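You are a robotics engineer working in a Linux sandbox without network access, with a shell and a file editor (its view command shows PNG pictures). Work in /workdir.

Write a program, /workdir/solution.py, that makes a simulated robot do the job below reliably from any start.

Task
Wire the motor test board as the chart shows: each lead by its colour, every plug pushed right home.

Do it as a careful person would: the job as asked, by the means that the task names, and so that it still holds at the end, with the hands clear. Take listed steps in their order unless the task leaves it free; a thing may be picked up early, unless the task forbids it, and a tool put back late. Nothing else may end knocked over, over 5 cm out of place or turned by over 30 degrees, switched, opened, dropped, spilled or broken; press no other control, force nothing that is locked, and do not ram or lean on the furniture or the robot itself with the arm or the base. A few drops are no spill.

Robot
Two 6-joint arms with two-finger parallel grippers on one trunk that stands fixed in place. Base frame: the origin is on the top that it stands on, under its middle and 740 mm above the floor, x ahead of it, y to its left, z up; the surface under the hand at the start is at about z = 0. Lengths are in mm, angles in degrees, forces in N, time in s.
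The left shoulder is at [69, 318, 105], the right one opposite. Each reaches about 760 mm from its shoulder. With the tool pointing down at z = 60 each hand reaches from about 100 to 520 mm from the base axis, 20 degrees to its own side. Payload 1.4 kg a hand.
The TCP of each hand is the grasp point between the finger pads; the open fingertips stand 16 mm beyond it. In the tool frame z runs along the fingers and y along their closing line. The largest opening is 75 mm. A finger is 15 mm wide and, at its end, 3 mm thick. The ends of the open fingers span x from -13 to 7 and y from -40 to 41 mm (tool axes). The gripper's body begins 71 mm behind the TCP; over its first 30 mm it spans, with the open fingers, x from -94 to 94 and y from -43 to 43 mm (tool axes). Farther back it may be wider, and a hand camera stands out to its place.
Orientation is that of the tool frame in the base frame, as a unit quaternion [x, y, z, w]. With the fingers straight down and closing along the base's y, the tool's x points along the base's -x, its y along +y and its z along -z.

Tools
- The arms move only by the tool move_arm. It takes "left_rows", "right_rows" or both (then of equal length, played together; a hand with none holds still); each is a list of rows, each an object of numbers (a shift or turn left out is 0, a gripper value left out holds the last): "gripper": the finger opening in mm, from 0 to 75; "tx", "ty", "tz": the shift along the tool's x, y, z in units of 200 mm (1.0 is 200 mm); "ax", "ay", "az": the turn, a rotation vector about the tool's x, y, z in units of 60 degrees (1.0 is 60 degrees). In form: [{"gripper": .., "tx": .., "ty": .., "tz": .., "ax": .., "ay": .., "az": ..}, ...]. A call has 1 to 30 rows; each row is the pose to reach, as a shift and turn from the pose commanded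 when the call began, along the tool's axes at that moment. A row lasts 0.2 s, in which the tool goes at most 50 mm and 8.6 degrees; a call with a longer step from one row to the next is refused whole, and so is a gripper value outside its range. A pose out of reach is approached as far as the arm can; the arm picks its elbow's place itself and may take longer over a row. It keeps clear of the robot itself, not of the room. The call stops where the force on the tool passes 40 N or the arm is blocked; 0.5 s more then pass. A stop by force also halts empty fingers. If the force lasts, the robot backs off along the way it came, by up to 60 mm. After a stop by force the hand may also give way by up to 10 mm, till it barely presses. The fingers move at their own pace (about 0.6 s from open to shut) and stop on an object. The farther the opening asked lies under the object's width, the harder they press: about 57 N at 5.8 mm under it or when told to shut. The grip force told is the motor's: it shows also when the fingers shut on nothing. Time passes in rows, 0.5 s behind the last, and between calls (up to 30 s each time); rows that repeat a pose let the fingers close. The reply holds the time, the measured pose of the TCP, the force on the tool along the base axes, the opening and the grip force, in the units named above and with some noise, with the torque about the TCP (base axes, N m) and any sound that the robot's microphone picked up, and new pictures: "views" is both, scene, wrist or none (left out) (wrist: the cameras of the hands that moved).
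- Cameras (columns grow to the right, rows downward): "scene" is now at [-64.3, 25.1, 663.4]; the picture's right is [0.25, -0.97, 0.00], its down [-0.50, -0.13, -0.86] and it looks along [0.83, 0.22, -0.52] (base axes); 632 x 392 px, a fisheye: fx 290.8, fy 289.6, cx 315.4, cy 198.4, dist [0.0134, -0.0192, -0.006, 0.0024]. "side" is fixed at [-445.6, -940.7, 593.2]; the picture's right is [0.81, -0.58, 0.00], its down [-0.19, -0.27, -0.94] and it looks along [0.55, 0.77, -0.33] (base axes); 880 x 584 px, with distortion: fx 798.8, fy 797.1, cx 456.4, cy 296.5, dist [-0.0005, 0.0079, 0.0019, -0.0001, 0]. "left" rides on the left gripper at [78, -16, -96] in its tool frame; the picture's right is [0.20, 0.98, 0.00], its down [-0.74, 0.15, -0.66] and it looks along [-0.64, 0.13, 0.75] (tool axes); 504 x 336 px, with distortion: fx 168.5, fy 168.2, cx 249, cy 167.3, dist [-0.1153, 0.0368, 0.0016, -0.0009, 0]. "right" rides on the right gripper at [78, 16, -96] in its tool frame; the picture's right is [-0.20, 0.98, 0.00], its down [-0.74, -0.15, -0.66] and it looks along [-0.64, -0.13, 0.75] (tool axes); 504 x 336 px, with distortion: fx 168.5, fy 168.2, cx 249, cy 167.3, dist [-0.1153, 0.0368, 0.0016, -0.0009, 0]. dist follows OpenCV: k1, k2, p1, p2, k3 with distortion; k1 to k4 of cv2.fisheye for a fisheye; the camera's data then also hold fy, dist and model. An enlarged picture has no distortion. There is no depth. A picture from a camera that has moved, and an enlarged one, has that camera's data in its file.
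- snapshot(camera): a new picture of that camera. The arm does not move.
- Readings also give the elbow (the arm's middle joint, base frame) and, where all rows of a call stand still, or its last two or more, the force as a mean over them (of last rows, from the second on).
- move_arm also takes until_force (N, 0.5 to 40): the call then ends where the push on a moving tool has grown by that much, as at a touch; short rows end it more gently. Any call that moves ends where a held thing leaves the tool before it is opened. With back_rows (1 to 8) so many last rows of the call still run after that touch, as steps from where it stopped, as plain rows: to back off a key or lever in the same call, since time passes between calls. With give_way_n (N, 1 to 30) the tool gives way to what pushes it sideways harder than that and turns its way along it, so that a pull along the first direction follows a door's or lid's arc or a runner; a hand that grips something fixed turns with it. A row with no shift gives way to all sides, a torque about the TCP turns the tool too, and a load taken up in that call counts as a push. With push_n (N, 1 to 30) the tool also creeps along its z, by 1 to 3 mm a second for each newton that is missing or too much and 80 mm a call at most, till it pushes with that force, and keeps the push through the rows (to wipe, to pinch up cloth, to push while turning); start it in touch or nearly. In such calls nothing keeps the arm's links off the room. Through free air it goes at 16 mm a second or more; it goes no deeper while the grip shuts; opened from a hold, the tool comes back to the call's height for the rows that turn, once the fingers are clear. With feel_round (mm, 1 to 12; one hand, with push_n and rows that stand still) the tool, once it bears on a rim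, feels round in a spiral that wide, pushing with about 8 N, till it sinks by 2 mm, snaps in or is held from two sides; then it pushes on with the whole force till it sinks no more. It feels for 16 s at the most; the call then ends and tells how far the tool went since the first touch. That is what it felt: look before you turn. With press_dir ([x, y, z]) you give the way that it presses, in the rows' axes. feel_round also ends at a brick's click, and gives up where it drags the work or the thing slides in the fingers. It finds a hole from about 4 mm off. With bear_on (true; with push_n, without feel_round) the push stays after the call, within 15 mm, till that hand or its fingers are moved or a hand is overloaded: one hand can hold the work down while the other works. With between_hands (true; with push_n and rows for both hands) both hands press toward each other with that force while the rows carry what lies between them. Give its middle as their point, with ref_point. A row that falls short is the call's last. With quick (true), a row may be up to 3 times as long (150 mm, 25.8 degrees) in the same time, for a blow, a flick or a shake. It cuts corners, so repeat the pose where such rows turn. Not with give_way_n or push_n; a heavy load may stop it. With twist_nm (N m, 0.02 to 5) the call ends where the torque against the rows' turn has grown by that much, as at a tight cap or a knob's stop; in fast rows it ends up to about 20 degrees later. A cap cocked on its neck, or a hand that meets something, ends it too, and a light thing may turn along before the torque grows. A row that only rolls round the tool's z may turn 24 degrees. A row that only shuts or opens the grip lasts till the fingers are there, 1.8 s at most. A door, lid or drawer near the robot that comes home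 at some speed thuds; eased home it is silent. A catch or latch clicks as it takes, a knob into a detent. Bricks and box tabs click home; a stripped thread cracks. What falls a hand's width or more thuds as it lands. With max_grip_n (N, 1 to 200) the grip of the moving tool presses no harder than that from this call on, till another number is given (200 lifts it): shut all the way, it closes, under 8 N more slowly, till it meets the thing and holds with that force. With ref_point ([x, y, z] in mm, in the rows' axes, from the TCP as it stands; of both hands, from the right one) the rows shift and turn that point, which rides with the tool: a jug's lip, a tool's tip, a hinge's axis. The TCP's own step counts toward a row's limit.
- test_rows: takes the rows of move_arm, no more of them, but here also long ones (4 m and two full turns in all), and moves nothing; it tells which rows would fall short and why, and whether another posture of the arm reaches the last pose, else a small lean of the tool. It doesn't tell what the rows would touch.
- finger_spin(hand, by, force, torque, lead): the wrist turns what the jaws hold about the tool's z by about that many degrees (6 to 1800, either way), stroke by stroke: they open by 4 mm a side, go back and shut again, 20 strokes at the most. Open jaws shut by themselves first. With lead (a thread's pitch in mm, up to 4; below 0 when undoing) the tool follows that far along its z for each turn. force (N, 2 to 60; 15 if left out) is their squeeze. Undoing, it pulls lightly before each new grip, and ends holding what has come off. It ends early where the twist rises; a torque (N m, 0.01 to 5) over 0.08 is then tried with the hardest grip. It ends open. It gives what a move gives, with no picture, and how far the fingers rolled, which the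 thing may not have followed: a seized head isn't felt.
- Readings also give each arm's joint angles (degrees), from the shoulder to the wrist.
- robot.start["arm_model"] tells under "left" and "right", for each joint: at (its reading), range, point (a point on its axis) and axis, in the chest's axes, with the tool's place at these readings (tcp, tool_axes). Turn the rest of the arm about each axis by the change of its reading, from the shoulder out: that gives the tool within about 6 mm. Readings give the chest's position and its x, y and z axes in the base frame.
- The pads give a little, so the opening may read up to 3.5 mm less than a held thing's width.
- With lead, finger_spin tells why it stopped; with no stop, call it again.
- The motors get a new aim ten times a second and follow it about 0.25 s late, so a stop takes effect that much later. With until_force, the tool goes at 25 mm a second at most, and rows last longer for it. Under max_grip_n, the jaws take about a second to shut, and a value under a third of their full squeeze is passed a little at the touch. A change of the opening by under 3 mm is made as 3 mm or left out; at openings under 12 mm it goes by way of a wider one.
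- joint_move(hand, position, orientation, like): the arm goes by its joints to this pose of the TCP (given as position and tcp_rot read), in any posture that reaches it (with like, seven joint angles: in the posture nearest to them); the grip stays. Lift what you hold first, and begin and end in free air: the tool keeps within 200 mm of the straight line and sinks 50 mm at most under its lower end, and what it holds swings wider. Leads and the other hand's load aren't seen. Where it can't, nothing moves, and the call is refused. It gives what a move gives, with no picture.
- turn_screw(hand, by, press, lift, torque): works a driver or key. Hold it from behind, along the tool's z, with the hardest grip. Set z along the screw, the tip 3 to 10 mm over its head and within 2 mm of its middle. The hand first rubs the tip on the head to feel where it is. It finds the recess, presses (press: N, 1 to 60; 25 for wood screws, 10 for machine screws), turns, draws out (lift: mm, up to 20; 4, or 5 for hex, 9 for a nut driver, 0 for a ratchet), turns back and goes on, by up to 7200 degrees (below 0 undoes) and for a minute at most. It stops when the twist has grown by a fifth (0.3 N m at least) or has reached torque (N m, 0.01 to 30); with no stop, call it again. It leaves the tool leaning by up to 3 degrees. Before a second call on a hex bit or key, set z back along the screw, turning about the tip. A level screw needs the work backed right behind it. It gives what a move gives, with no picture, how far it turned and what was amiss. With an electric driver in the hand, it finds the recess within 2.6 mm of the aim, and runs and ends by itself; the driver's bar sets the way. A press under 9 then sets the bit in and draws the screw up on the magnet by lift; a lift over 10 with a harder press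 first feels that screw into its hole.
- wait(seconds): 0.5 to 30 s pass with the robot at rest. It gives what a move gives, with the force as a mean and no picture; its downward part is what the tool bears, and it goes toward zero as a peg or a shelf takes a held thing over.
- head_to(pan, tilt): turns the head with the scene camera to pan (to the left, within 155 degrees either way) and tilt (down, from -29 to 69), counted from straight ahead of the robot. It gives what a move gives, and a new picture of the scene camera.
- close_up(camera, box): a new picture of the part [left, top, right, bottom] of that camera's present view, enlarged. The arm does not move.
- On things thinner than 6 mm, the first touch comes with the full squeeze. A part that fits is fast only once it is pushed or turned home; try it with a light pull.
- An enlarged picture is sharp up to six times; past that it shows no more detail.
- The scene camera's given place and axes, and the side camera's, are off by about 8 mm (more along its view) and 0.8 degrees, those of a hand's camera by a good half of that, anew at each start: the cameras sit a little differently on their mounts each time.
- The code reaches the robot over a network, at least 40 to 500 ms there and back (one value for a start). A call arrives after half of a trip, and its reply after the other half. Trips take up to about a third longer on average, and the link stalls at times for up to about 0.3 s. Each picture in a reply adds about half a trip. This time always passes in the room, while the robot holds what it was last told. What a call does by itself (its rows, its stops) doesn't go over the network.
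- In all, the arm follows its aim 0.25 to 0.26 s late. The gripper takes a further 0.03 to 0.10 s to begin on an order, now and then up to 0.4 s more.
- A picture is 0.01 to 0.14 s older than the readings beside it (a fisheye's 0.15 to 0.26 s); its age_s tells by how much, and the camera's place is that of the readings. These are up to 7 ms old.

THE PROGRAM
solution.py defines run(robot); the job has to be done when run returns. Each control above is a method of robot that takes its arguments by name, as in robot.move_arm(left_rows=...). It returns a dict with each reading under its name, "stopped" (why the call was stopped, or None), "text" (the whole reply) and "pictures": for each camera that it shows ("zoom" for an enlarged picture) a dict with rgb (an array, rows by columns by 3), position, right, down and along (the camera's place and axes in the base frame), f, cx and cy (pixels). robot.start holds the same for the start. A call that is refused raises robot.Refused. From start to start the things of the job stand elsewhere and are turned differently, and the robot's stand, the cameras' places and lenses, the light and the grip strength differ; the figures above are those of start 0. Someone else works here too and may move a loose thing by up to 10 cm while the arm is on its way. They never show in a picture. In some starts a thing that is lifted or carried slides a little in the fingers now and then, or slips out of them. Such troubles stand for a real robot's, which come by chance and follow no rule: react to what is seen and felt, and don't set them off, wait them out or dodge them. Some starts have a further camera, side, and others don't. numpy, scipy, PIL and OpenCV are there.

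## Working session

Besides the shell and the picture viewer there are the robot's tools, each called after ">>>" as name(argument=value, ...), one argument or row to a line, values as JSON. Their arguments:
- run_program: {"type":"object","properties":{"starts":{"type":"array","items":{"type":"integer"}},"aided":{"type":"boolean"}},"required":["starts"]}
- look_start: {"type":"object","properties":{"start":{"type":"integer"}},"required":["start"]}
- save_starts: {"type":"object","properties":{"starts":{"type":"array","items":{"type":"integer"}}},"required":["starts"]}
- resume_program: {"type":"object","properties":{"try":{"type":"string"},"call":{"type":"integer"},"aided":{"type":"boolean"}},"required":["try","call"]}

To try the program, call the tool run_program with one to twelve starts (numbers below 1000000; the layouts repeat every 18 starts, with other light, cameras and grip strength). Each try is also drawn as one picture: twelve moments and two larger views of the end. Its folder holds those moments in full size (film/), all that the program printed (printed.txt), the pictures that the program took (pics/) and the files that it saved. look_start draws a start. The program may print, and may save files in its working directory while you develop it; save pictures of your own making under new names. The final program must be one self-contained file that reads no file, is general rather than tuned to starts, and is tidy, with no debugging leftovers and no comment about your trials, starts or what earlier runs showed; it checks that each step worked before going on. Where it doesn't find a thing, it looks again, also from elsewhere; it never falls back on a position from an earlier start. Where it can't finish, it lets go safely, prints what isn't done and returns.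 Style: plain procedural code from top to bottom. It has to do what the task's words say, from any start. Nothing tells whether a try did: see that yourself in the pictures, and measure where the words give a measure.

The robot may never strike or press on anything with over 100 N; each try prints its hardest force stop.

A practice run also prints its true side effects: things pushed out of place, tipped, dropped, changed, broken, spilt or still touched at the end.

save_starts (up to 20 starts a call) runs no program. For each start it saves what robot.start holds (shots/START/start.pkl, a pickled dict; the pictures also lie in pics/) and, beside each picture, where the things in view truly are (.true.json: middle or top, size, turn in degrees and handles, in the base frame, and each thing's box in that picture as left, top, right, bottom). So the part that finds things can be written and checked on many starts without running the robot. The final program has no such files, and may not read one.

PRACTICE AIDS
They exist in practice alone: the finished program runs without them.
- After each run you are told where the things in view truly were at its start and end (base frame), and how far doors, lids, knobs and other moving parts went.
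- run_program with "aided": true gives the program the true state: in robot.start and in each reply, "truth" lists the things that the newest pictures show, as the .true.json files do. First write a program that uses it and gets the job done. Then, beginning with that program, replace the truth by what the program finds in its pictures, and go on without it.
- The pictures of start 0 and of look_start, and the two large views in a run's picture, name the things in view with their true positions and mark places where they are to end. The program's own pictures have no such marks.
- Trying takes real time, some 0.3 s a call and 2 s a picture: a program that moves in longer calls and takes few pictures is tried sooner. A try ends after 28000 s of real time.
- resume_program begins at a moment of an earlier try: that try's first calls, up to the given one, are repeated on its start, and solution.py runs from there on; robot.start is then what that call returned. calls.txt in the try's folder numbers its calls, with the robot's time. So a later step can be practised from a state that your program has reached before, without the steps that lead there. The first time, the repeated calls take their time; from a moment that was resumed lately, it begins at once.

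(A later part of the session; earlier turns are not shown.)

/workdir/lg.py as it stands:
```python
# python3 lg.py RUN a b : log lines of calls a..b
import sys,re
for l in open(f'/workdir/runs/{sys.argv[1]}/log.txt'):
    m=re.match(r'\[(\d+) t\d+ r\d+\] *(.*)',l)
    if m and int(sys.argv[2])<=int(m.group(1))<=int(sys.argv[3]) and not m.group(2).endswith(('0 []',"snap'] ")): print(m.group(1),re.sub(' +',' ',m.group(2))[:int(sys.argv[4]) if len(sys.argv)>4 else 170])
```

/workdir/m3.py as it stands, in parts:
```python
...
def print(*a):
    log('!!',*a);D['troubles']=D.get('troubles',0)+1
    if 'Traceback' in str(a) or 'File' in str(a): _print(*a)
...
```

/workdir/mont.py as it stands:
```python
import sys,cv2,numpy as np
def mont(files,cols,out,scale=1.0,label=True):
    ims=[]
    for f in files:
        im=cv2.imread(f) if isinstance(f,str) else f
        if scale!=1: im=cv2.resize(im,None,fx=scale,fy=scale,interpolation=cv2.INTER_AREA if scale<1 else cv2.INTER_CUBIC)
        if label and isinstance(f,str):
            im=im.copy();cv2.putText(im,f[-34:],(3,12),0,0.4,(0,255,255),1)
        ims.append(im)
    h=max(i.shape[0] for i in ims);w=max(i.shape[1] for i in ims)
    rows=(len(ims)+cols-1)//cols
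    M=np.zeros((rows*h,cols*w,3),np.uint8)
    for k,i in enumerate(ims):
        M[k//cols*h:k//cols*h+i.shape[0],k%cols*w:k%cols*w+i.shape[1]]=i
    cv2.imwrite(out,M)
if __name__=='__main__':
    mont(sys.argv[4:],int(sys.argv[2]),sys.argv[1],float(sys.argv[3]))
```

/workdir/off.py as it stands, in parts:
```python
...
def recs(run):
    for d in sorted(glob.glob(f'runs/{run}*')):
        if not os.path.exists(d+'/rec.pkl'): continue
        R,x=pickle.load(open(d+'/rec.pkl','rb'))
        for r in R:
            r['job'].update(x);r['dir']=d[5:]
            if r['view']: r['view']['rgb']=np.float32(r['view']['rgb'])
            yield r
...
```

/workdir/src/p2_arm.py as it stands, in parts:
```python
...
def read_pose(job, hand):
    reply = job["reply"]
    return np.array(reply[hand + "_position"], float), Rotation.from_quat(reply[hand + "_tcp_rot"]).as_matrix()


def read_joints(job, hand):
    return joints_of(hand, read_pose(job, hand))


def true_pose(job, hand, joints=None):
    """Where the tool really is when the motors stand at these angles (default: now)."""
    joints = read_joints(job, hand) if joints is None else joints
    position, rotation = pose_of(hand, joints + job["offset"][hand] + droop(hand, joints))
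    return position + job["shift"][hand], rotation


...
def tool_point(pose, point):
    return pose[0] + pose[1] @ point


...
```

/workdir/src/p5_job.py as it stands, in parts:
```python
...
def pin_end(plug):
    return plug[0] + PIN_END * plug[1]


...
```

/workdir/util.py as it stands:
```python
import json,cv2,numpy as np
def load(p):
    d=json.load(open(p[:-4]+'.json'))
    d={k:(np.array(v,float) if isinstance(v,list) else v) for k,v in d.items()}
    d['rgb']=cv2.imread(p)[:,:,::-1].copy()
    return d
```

View /workdir/v/a.png

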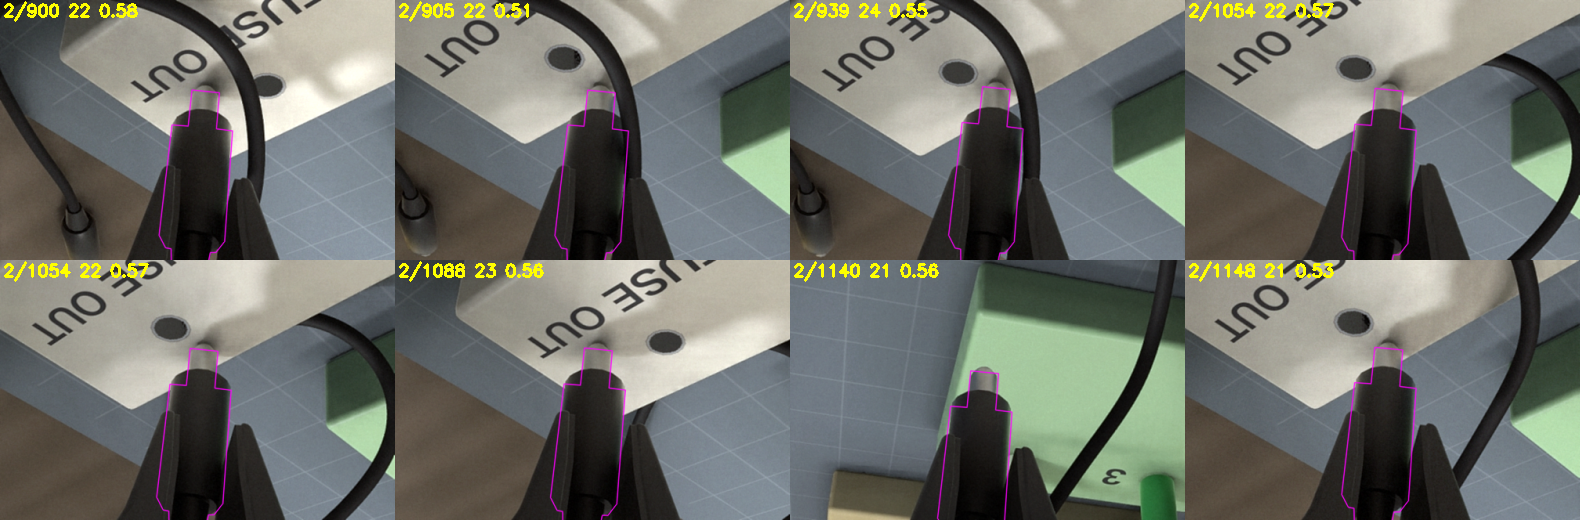

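```bash
cd /workdir && export OMP_NUM_THREADS=1 && python3 - <<'E'
from off import *
for r in recs('047_start2'):
    if r['kind']=='held' and r['n'] in (378,379,380,381,382,900,905,939,1054,1088,1148):
        job=r['job'];h=r['hand'];j=read_joints(job,h);p=true_pose(job,h)
        print(r['n'],j,job['command'][h]-j,job['reply'][h+'_ft_force'],job['reply'][h+'_ft_torque'],tool_point(p,pin_end(r['held'])),read_pose(job,h)[0]-p[0])
print(job['offset'],job['shift'],job['mount'],job['reply']['right_position'])
E
ls runs/047_start2/film; python3 lg.py 047_start2 890 900 | head -3; grep -n "^\[90[05] \|^\[1054\|^\[1088" runs/047_start2/log.txt | cut -c1-40; grep touch runs/047_start2/log.txt | cut -c1-100|head -8
```

```text
900 [68.1 14.3 98.3 42.2 92.9  9.1] [-0.2  2.6  0.6 -1.3  0.7 -0.6] [-2.6, 7.8, 3.6] [-0.06, 0.04, -0.01] [218.6 -59.7  36.7] [ -6.5 -13.9   9.8]
905 [64.9 14.1 98.7 41.6 92.4  6. ] [-0.4  2.6  0.1 -0.7  0.6 -0.6] [-4.1, 6.0, 2.5] [-0.03, -0.05, 0.03] [239.6 -51.   36.3] [ -5.5 -13.7   9.9]
939 [64.9 13.9 98.8 42.2 92.2  5.8] [-0.4  2.7 -0.1 -1.   0.7 -0.4] [-4.1, 7.2, 1.6] [0.0, -0.01, -0.05] [237.3 -47.8  36.3] [ -5.4 -13.7   9.7]
1054 [ 64.8  13.5 100.1  40.7  91.8   6. ] [-0.3  2.9  0.2 -0.8  0.6 -0.6] [-3.0, 4.4, 6.4] [0.1, 0.1, 0.0] [236.8 -48.6  36.4] [ -5.4 -13.6   9.9]
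1088 [ 68.   13.7 100.   40.   92.5   8.5] [-0.2  2.7 -0.2 -0.8  0.1  0.1] [-0.9, 5.6, 5.0] [-0.01, 0.06, 0.0] [218.8 -61.3  36.8] [ -6.6 -13.9  10.1]
1148 [64.8 15.8 96.6 44.1 91.9  5.6] [-0.4  2.6  0.7 -0.5  0.5 -0.3] [-2.9, 0.5, 8.4] [0.12, 0.05, 0.05] [237.8 -49.3  36.8] [ -5.4 -13.7   9.2]
{'left': array([-0.5, -0.9, -0.1,  4. ,  0.2, -1.7]), 'right': array([-0.1, -0.6, -0.2,  2.7, -0.2, -2.9])} {'left': array([ 9.2, -6.2, -6.4]), 'right': array([ 4.4,  0.2, -2.1])} {'scene': array([-4.1,  7.2, -4.2,  0.5,  0. ,  0.5]), 'left': array([-1.1, -2.7, -2.9, -0.3,  0.5,  0. ]), 'right': array([-1.7, -1.7,  9.8, -0.6,  0. , -0. ])} [202.1, -472.1, 161.3]
00_0s.png
01_278s.png
02_572s.png
03_706s.png
04_940s.png
05_1017s.png
06_1027s.png
07_1153s.png
08_1376s.png
09_1531s.png
10_1605s.png
11_1610s.png
890 swung at [ -56 -112 21] -6 27,16,-0.5,10.9 24,19,0.7,10.9 21,20,1.5,10.9 15,24,1.7,10.9 4,28,1.4,10.9 -1,30,1.2,10.9
891 held [-4.2 -0.1 3.4] 18.2 exp 24.0 0.43 9.9 [([-44, -110, 62], 1), ([1, -254, 6], 87)]
893 held [-3.1 -0.9 7.8] 21.7 exp 24.0 0.42 9.9 [([-45, -109, 85], 1), ([0, -251, 7], 84)]
252:[900 t1240 r1823]   held [-3.5 -0.9 
253:[905 t1245 r1835]   held [-3.4 -0.9 
254:[905 t1245 r1835]   touch az -60 hin
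288:[1054 t1403 r2155]   held [-4.9 -0.8
289:[1054 t1403 r2155]   touch az -60 hi
295:[1088 t1434 r2228]   held [-4.9 -0.9
296:[1088 t1434 r2228] !! black lead: th
297:[1088 t1434 r2228]   free 10.0 22,21
[122 t166 r137]   touch az -31 hinge [-1.8 -0.6 14.1] socket off [-1.4  2.8] 0.51
[190 t247 r230]   touch az -38 hinge [-1.6 -0.1  9.6] socket off [-1.6 -0.2] 0.52
[252 t326 r331]   touch az 40 hinge [-2.1  0.2 11.4] socket off [-2.1 -1.5] 0.54
[312 t398 r420]   touch az 48 hinge [-1.   0.2  6.1] socket off [-2.1 -1.4] 0.51
[369 t473 r555]   touch az -22 hinge [-6.7 -1.  12. ] socket off [-3.9  2.5] 0.47
[434 t549 r702]   touch az -31 hinge [ 0.1 -0.3 11.8] socket off [-1.7  2.3] 0.48
[654 t878 r1216]   touch az 32 hinge [-1.7  0.2 10.8] socket off [-0.6 -1.4] 0.53
[738 t989 r1417]   touch az 43 hinge [-4.   0.1 10.2] socket off [-1.2 -2.1] 0.51
```

```bash
cd /workdir && ls && cat build.sh && wc src/* && cat src/p1_head.py src/p2_arm.py
```

```text
__pycache__
ba.pkl
ba.py
black.pkl
boards.pkl
build.sh
cal.pkl
cal.py
cal2.pkl
cloth.py
dbg.py
e.py
e1.py
e2.py
e3.py
e4.py
e5.py
e6.py
e7.py
e8.py
ed.py
ends.py
ev.py
hd_black.pkl
hd_white.pkl
kin.py
last.py
lg.py
lib0.py
m1.py
m2.py
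m3.py
m4.py
m5.py
m6.py
m7.py
m8.py
m9.py
mkbw.py
mock.py
mock2.py
mont.py
off.py
old
pics
pics.py
runs
selfedge.pkl
shots
show.py
sm.py
solution.py
src
src_024
src_026
src_044
src_046
st_black.pkl
st_white.pkl
start0
swings.py
t.py
t1.py
t10.py
t11.py
t12.py
t13.py
t14.py
t15.py
t2.py
t3.py
t4.py
t5.py
t6.py
t7.py
t8.py
t9.py
tails.py
tcal.py
tfind.py
theld.py
util.py
v
vis0.py
wd_black.pkl
wd_white.pkl
#!/bin/sh
cd /workdir
if [ -n "$1" ]; then cat src/p*.py dbg.py "$@" > solution.py; else cat src/p*.py > solution.py; fi
python3 -m py_compile solution.py && (python3 -m pyflakes solution.py 2>/dev/null | grep -v redefin | head; true)
  139   827  5457 src/p1_head.py
  218  1159  9462 src/p2_arm.py
  346  2024 17463 src/p3_cam.py
  480  3374 26195 src/p4_see.py
  501  3461 25193 src/p5_job.py
  189  1009  8341 src/p9_run.py
 1873 11854 92111 total
"""Wire the motor test board as its chart shows.

The robot finds the board, reads the chart and calibrates its arms and cameras
on the sockets. Then, plug by plug, it picks the plug off the table, swings it
upright between the fingers against the side of a block, aims the pin with the
hand's camera and pushes until the plug snaps home.

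Lengths are in mm and angles in degrees. A pose is (position, rotation matrix).
A plug is (middle, unit vector toward its pin). All state lives in the dict `job`.
"""
import contextlib
import itertools
import re

import cv2
import numpy as np
from scipy import ndimage
from scipy.optimize import least_squares
from scipy.spatial.transform import Rotation

# The board, in its own frame: origin under POWER, x toward the motors.
SOCKETS = {
    "A": (116, 114), "B": (116, 38), "C": (116, -38), "D": (116, -114),
    "1": (42, 78), "2": (42, 28), "3": (42, -28), "4": (42, -78), "POWER": (0, 0),
    "BATTERY": (-72, 90), "FUSE IN": (-72, -40), "FUSE OUT": (-72, -108),
}
PATTERN = np.array(list(SOCKETS.values()), float)
TOP = 30.0
# Boxes are (x from, x to, y from, y to, height).
PLATE = (-123, 177, -180, 180, 12)
BLOCKS = [(-25, 59, -104, 104, TOP), (-104, -56, 60, 140, TOP), (-104, -56, -138, -14, TOP)]
MOTORS = [box for y in (114, 38, -38, -114)
          for box in ((90, 166, y - 28, y + 28, TOP), (135, 165, y - 22, y + 20, 50))]
DRIVER_GREEN = np.array([0.83, 1.0, 0.79])
TABLE_WARMTH = 0.26  # log(red / blue) of the table's wood
# The chart draws the board to scale; these are its sheet's corners in that drawing.
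SHEET = np.array([[213, 210], [213, -210], [-126, -210], [-126, 210]], float)

# A plug's outline: distance from its middle toward the pin, and radius there.
PLUG_ALONG = np.array([-22.5, -13.5, -13.4, -11.0, 13.5, 13.6, 22.5])
PLUG_RADIUS = np.array([2.5, 3.5, 4.5, 5.9, 5.9, 2.75, 2.75])
PIN_END, SHOULDER, HEEL, BODY_RADIUS, PIN_RADIUS = 22.5, 13.5, -11.0, 5.9, 2.75
SWING_ARM = PIN_END - PIN_RADIUS - HEEL
HANG_OUT, HANG_DOWN = 55.0, 215.0  # where a lead's other end hangs from the hand that holds one plug
CARRY_HEIGHT = 330.0
SLACK_LEAD = 195.0  # up to this distance between its plugs, a lead does not pull
HUES = {"red": 2, "yellow": 47, "green": 135, "blue": 222}
# How far a plug's hue may be off, and the saturations from which it begins to count and counts fully.
TINTS = {"red": (16, 0.4, 0.57), "yellow": (17, 0.56, 0.67), "green": (35, 0.3, 0.47), "blue": (25, 0.38, 0.55)}

# The arms.
HANDS = ("left", "right")
ARM_BASE = {"left": np.array([60.0, 300, 105]), "right": np.array([60.0, -300, 105])}
MIRROR = {"left": -1, "right": 1}
SHOULDER_OUT, UPPER_ARM, FOREARM, WRIST, ELBOW_BEND = 20.0, 264.0, 252.25, 74.0, 13.76
WRIST_TO_TCP = np.array([44.0, 0, 166.3])
JOINT_MIN = np.array([-148.0, -88, 37, -88, 2, -118])
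JOINT_MAX = np.array([173.0, 118, 175, 88, 178, 118])
JOINT_STEP = np.array([5.0, 5, 6, 7, 7, 7])
STIFFNESS = np.radians([80, 80, 80, 12, 12, 12])  # N m per degree
FRICTION = np.array([0.25, 0.65, 0.7, 0.6, 0.5, 0.35])  # degrees that a joint trails its command
SAG = np.array([0, 0.07, 0.07, 0.5, 1.0, 0])  # degrees per N m that the readings miss
LINK_MASS = np.array([1.47, 0.98, 0.47, 0.4, 0.7])
NEAREST = 205.0  # a raised hand keeps this far from its arm's base
STANCES = ((50, 215), (-35, 380), (10, 400))  # where a hand waits: degrees to its own side, and reach
UP = np.array([0.0, 0, 1])
PAD = np.array([-1.5, 0, 10])  # where the fingers press on a plug's heel, in the tool's frame
LIGHT_GRIP = 1.5  # N; lets a plug swing between the pads
HELD_ANGLE = 20.0  # held at this angle to the fingers, a plug points about straight away from the wrist


class Trouble(Exception):
    """A step did not work; the text says how."""


# ---------------------------------------------------------------- geometry

def unit(v):
    v = np.asarray(v, float)
    return v / np.maximum(np.linalg.norm(v, axis=-1, keepdims=True), 1e-9)


def length(v):
    return np.linalg.norm(v, axis=-1)


def turn(vector):
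    """Rotation matrix of a rotation vector in degrees."""
    return cv2.Rodrigues(np.radians(np.asarray(vector, float)))[0]


def turn_between(first, second):
    """Rotation vector, in the first frame's axes, that takes it to the second."""
    return np.degrees(cv2.Rodrigues(first.T @ second)[0].ravel())


def heading(v):
    return np.degrees(np.arctan2(v[1], v[0]))


def direction(azimuth, elevation=0.0):
    a, e = np.broadcast_arrays(np.radians(azimuth), np.radians(elevation))
    return np.stack([np.cos(a) * np.cos(e), np.sin(a) * np.cos(e), np.sin(e)], -1)


def wrap(angle):
    return (angle + 180) % 360 - 180


def at_height(points, z):
    xy = np.asarray(points, float)[..., :2]
    return np.concatenate([xy, np.full_like(xy[..., :1], z)], -1)


def circle(count):
    return direction(np.arange(count) * 360 / count)[:, :2]


def ramp(value, zero, one):
    return np.clip((value - zero) / (one - zero), 0, 1)


def tool_rotation(azimuth, tilt):
    """Fingers down, swung by tilt toward azimuth; the camera is on the opposite side."""
    return turn([0, 0, azimuth]) @ turn([0, 180 - tilt, 0])


def from_board(board, points):
    return np.asarray(points, float) @ turn([0, 0, board[2]]).T + at_height(board, 0)


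def to_board(board, points):
    return (np.asarray(points, float) - at_height(board, 0)) @ turn([0, 0, board[2]])


def socket_place(board, name):
    return from_board(board, at_height(SOCKETS[name], TOP))


# ---------------------------------------------------------------- arm model

def chain(hand, joints):
    """Each joint's axis and a point on it, and the tool's pose."""
    mirror = MIRROR[hand]
    swing = turn([0, 0, mirror * joints[0]])
    pitches = np.cumsum(joints[1:4]) - [0, ELBOW_BEND, 0]
    points = [ARM_BASE[hand], ARM_BASE[hand] + SHOULDER_OUT * swing[:, 0]]
    for link, pitch in zip((UPPER_ARM, FOREARM, WRIST), np.radians(pitches)):
        points.append(points[-1] + link * (np.sin(pitch) * swing[:, 0] + np.cos(pitch) * UP))
    wrist = swing @ turn([0, pitches[2], 0])
    tool = wrist @ turn([mirror * (joints[4] - 90), 0, 0]) @ turn([0, 0, mirror * joints[5]])
    axes = [mirror * UP, *[swing[:, 1]] * 3, mirror * wrist[:, 0], mirror * tool[:, 2]]
    return np.array(axes), np.array(points + points[-1:]), (points[-1] + tool @ WRIST_TO_TCP, tool)


def pose_of(hand, joints):
    return chain(hand, joints)[2]


def joints_of(hand, pose):
    """Inverse of pose_of; beyond the arm's reach the elbow comes out straight."""
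    mirror = MIRROR[hand]
    wrist = pose[0] - pose[1] @ WRIST_TO_TCP - ARM_BASE[hand]
    tool = turn([0, 0, -heading(wrist)]) @ pose[1]
    pitch = np.arctan2(tool[0, 2], tool[2, 2]) % (2 * np.pi)
    out = np.hypot(wrist[0], wrist[1]) - SHOULDER_OUT - WRIST * np.sin(pitch)
    rise = wrist[2] - WRIST * np.cos(pitch)
    cosine = (out ** 2 + rise ** 2 - UPPER_ARM ** 2 - FOREARM ** 2) / (2 * UPPER_ARM * FOREARM)
    elbow = np.arccos(min(1.0, max(-1.0, cosine)))
    shoulder = np.arctan2(out, rise) - np.arctan2(FOREARM * np.sin(elbow), UPPER_ARM + FOREARM * np.cos(elbow))
    joints = [mirror * np.arctan2(wrist[1], wrist[0]), shoulder, elbow, pitch - shoulder - elbow,
              mirror * np.arctan2(-tool[1, 2], np.hypot(tool[1, 0], tool[1, 1])),
              mirror * np.arctan2(tool[1, 0], tool[1, 1])]
    return np.degrees(joints) + [0, 0, ELBOW_BEND, -ELBOW_BEND, 90, 0]


def levers(hand, joints, point):
    """How far a point that rides with the tool moves per radian of each joint (6 by 3)."""
    axes, pivots, _ = chain(hand, joints)
    return np.cross(axes, point - pivots)


def droop(hand, joints):
    """How far the arm's weight bends each joint beyond its reading."""
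    axes, pivots, (_, tool) = chain(hand, joints)
    centres = np.vstack([(pivots[1:5] + pivots[2:6]) / 2, pivots[5] + tool @ [10, 0, 80]])
    moments = np.array([LINK_MASS[max(j - 1, 0):] @ (centres[max(j - 1, 0):] - pivots[j]) for j in range(6)])
    return SAG * 9.81e-3 * (axes[:, 1] * moments[:, 0] - axes[:, 0] * moments[:, 1])


def read_pose(job, hand):
    reply = job["reply"]
    return np.array(reply[hand + "_position"], float), Rotation.from_quat(reply[hand + "_tcp_rot"]).as_matrix()


def read_joints(job, hand):
    return joints_of(hand, read_pose(job, hand))


def true_pose(job, hand, joints=None):
    """Where the tool really is when the motors stand at these angles (default: now)."""
    joints = read_joints(job, hand) if joints is None else joints
    position, rotation = pose_of(hand, joints + job["offset"][hand] + droop(hand, joints))
    return position + job["shift"][hand], rotation


def motor_angles(job, hand, pose):
    joints = joints_of(hand, (pose[0] - job["shift"][hand], pose[1]))
    return joints - job["offset"][hand] - droop(hand, joints)


def reach_of(hand, place):
    return length((place - ARM_BASE[hand])[:2])


def other_hand(hand):
    return HANDS[hand == "left"]


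def slack(job, hand, pose):
    """Degrees left to the nearest joint limit at a pose; below 0 it is out of reach."""
    joints = joints_of(hand, (pose[0] - job["shift"][hand], pose[1]))
    motors = joints - job["offset"][hand]
    return min((motors - JOINT_MIN).min(), (JOINT_MAX - motors).min(), joints[2] - JOINT_MIN[2])


# ---------------------------------------------------------------- moving

def call(job, control, **arguments):
    try:
        reply = getattr(job["robot"], control)(**arguments)
    except job["robot"].Refused as refusal:
        raise Trouble(f"{control} was refused: {refusal}") from None
    if "left_position" in reply:
        job["reply"] = reply
    for line in reply["text"].splitlines():
        if line.startswith("heard"):
            job["sounds"] += re.findall("snap|pop", line)
    return reply


def anchor(job, hand):
    """Command the arm by its joints to stay where it is; afterwards the command is known exactly."""
    joints = job["command"][hand] = read_joints(job, hand)
    position, rotation = pose_of(hand, joints)
    with contextlib.suppress(Trouble):
        call(job, "joint_move", hand=hand, position=position.tolist(),
             orientation=Rotation.from_matrix(rotation).as_quat().tolist(), like=np.insert(joints, 2, 0).tolist())


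def settle(job, hand):
    """Let the arm come to rest in free air and see that it stands where it was told to."""
    call(job, "wait", seconds=0.5)
    if (np.abs(job["command"][hand] - read_joints(job, hand)) > 1.5 * FRICTION + 0.5).any():
        anchor(job, hand)


def drive(job, hand, aims, step=40.0, grip=None, **options):
    """Command a list of motor angles in turn, in rows of at most step mm."""
    path = [job["command"][hand]]
    for aim in aims:
        aim = np.clip(aim, JOINT_MIN - [0, 0, 5, 0, 0, 0], JOINT_MAX)
        for count in itertools.count(1):
            between = np.linspace(path[-1], aim, count + 1)
            poses = [pose_of(hand, joints) for joints in between]
            if all(length(b[0] - a[0]) <= step and length(turn_between(a[1], b[1])) <= 8.3
                   for a, b in zip(poses, poses[1:])):
                break
        path += list(between[1:])
    for first in range(1, len(path), 30):
        origin, axes = pose_of(hand, path[first - 1])
        rows = []
        for joints in path[first:first + 30]:
            position, rotation = pose_of(hand, joints)
            values = np.r_[(position - origin) @ axes / 200, turn_between(axes, rotation) / 60]
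            rows.append(dict(zip(("tx", "ty", "tz", "ax", "ay", "az"), values.tolist())))
            job["command"][hand] = joints
        if grip is not None:
            rows[0]["gripper"] = float(grip)
        reply = call(job, "move_arm", **{hand + "_rows": rows}, **options)
        if reply["stopped"]:
            anchor(job, hand)
            raise Trouble(reply["stopped"])


def move(job, hand, poses, **options):
    """Take the real tool through poses, leading each joint by what its friction holds back."""
    last, aims = read_joints(job, hand), []
    for pose in poses:
        joints = motor_angles(job, hand, pose)
        aims.append(joints + FRICTION * np.clip((joints - last) / 0.15, -1, 1))
        last = joints
    drive(job, hand, aims, **options)
    if np.abs(job["command"][hand] - read_joints(job, hand)).max() > 12:
        anchor(job, hand)
        raise Trouble("the arm does not follow")


def line(start, end, step=25.0):
    """Poses along the straight way from one pose (left out) to another."""
    spin = turn_between(start[1], end[1])
    count = int(max(length(end[0] - start[0]) / step, length(spin) / 7)) + 1
    return [(start[0] + part * (end[0] - start[0]), start[1] @ turn(part * spin))
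            for part in np.arange(1, count + 1) / count]


def slide(job, hand, pose, step=25.0, **options):
    move(job, hand, line(true_pose(job, hand), pose, step), **options)


def press_on(job, hand, pose):
    """Step toward a pose against a resistance, keeping up the load that each joint bears already."""
    joints, aim = read_joints(job, hand), motor_angles(job, hand, pose)
    lead = job["command"][hand] - joints
    load = lead - np.clip(lead, -FRICTION, FRICTION)
    drive(job, hand, [aim + load + FRICTION * np.clip((aim - joints) / 0.15, -1, 1)], step=12)


def tool_point(pose, point):
    return pose[0] + pose[1] @ point


def pushing(hand, joints, point, force):
    """The command that makes a point of the tool push with a force while the motors stand at these angles."""
    return joints + levers(hand, joints, tool_point(pose_of(hand, joints), point)) @ force / 1000 / STIFFNESS


def come_down(job, hand, point, target, tolerance, beyond):
    """Aim a point of the tool at a target with the wrist, then lower it there from the shoulder."""
    for tries_left in range(7, -1, -1):
        joints, command = read_joints(job, hand), job["command"][hand].copy()
        arms = np.radians(levers(hand, joints, tool_point(pose_of(hand, joints), point))[[1, 3, 4]])
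        change = np.linalg.solve(arms.T, target - tool_point(true_pose(job, hand), point))
        misses = np.abs(change[1:]) * length(arms[1:])
        if misses.max() < tolerance or not tries_left:
            break
        for joint, angle, miss in zip((3, 4), change[1:], misses):
            if miss >= tolerance:
                lead = max(FRICTION[joint], np.sign(angle) * (command[joint] - joints[joint]))
                command[joint] = joints[joint] + np.clip(angle + np.sign(angle) * lead, -5, 5)
        drive(job, hand, [command])
    command[1] = joints[1] + change[0] + FRICTION[1] + min(beyond / length(arms[0]), beyond / 5)
    drive(job, hand, [command], step=8)


def relax(job, hand):
    drive(job, hand, [read_joints(job, hand)])


def set_grip(job, hand, opening, force=200):
    drive(job, hand, [job["command"][hand]], grip=opening, max_grip_n=force)


def opening(job, hand):
    return job["reply"][hand + "_opening"]
```

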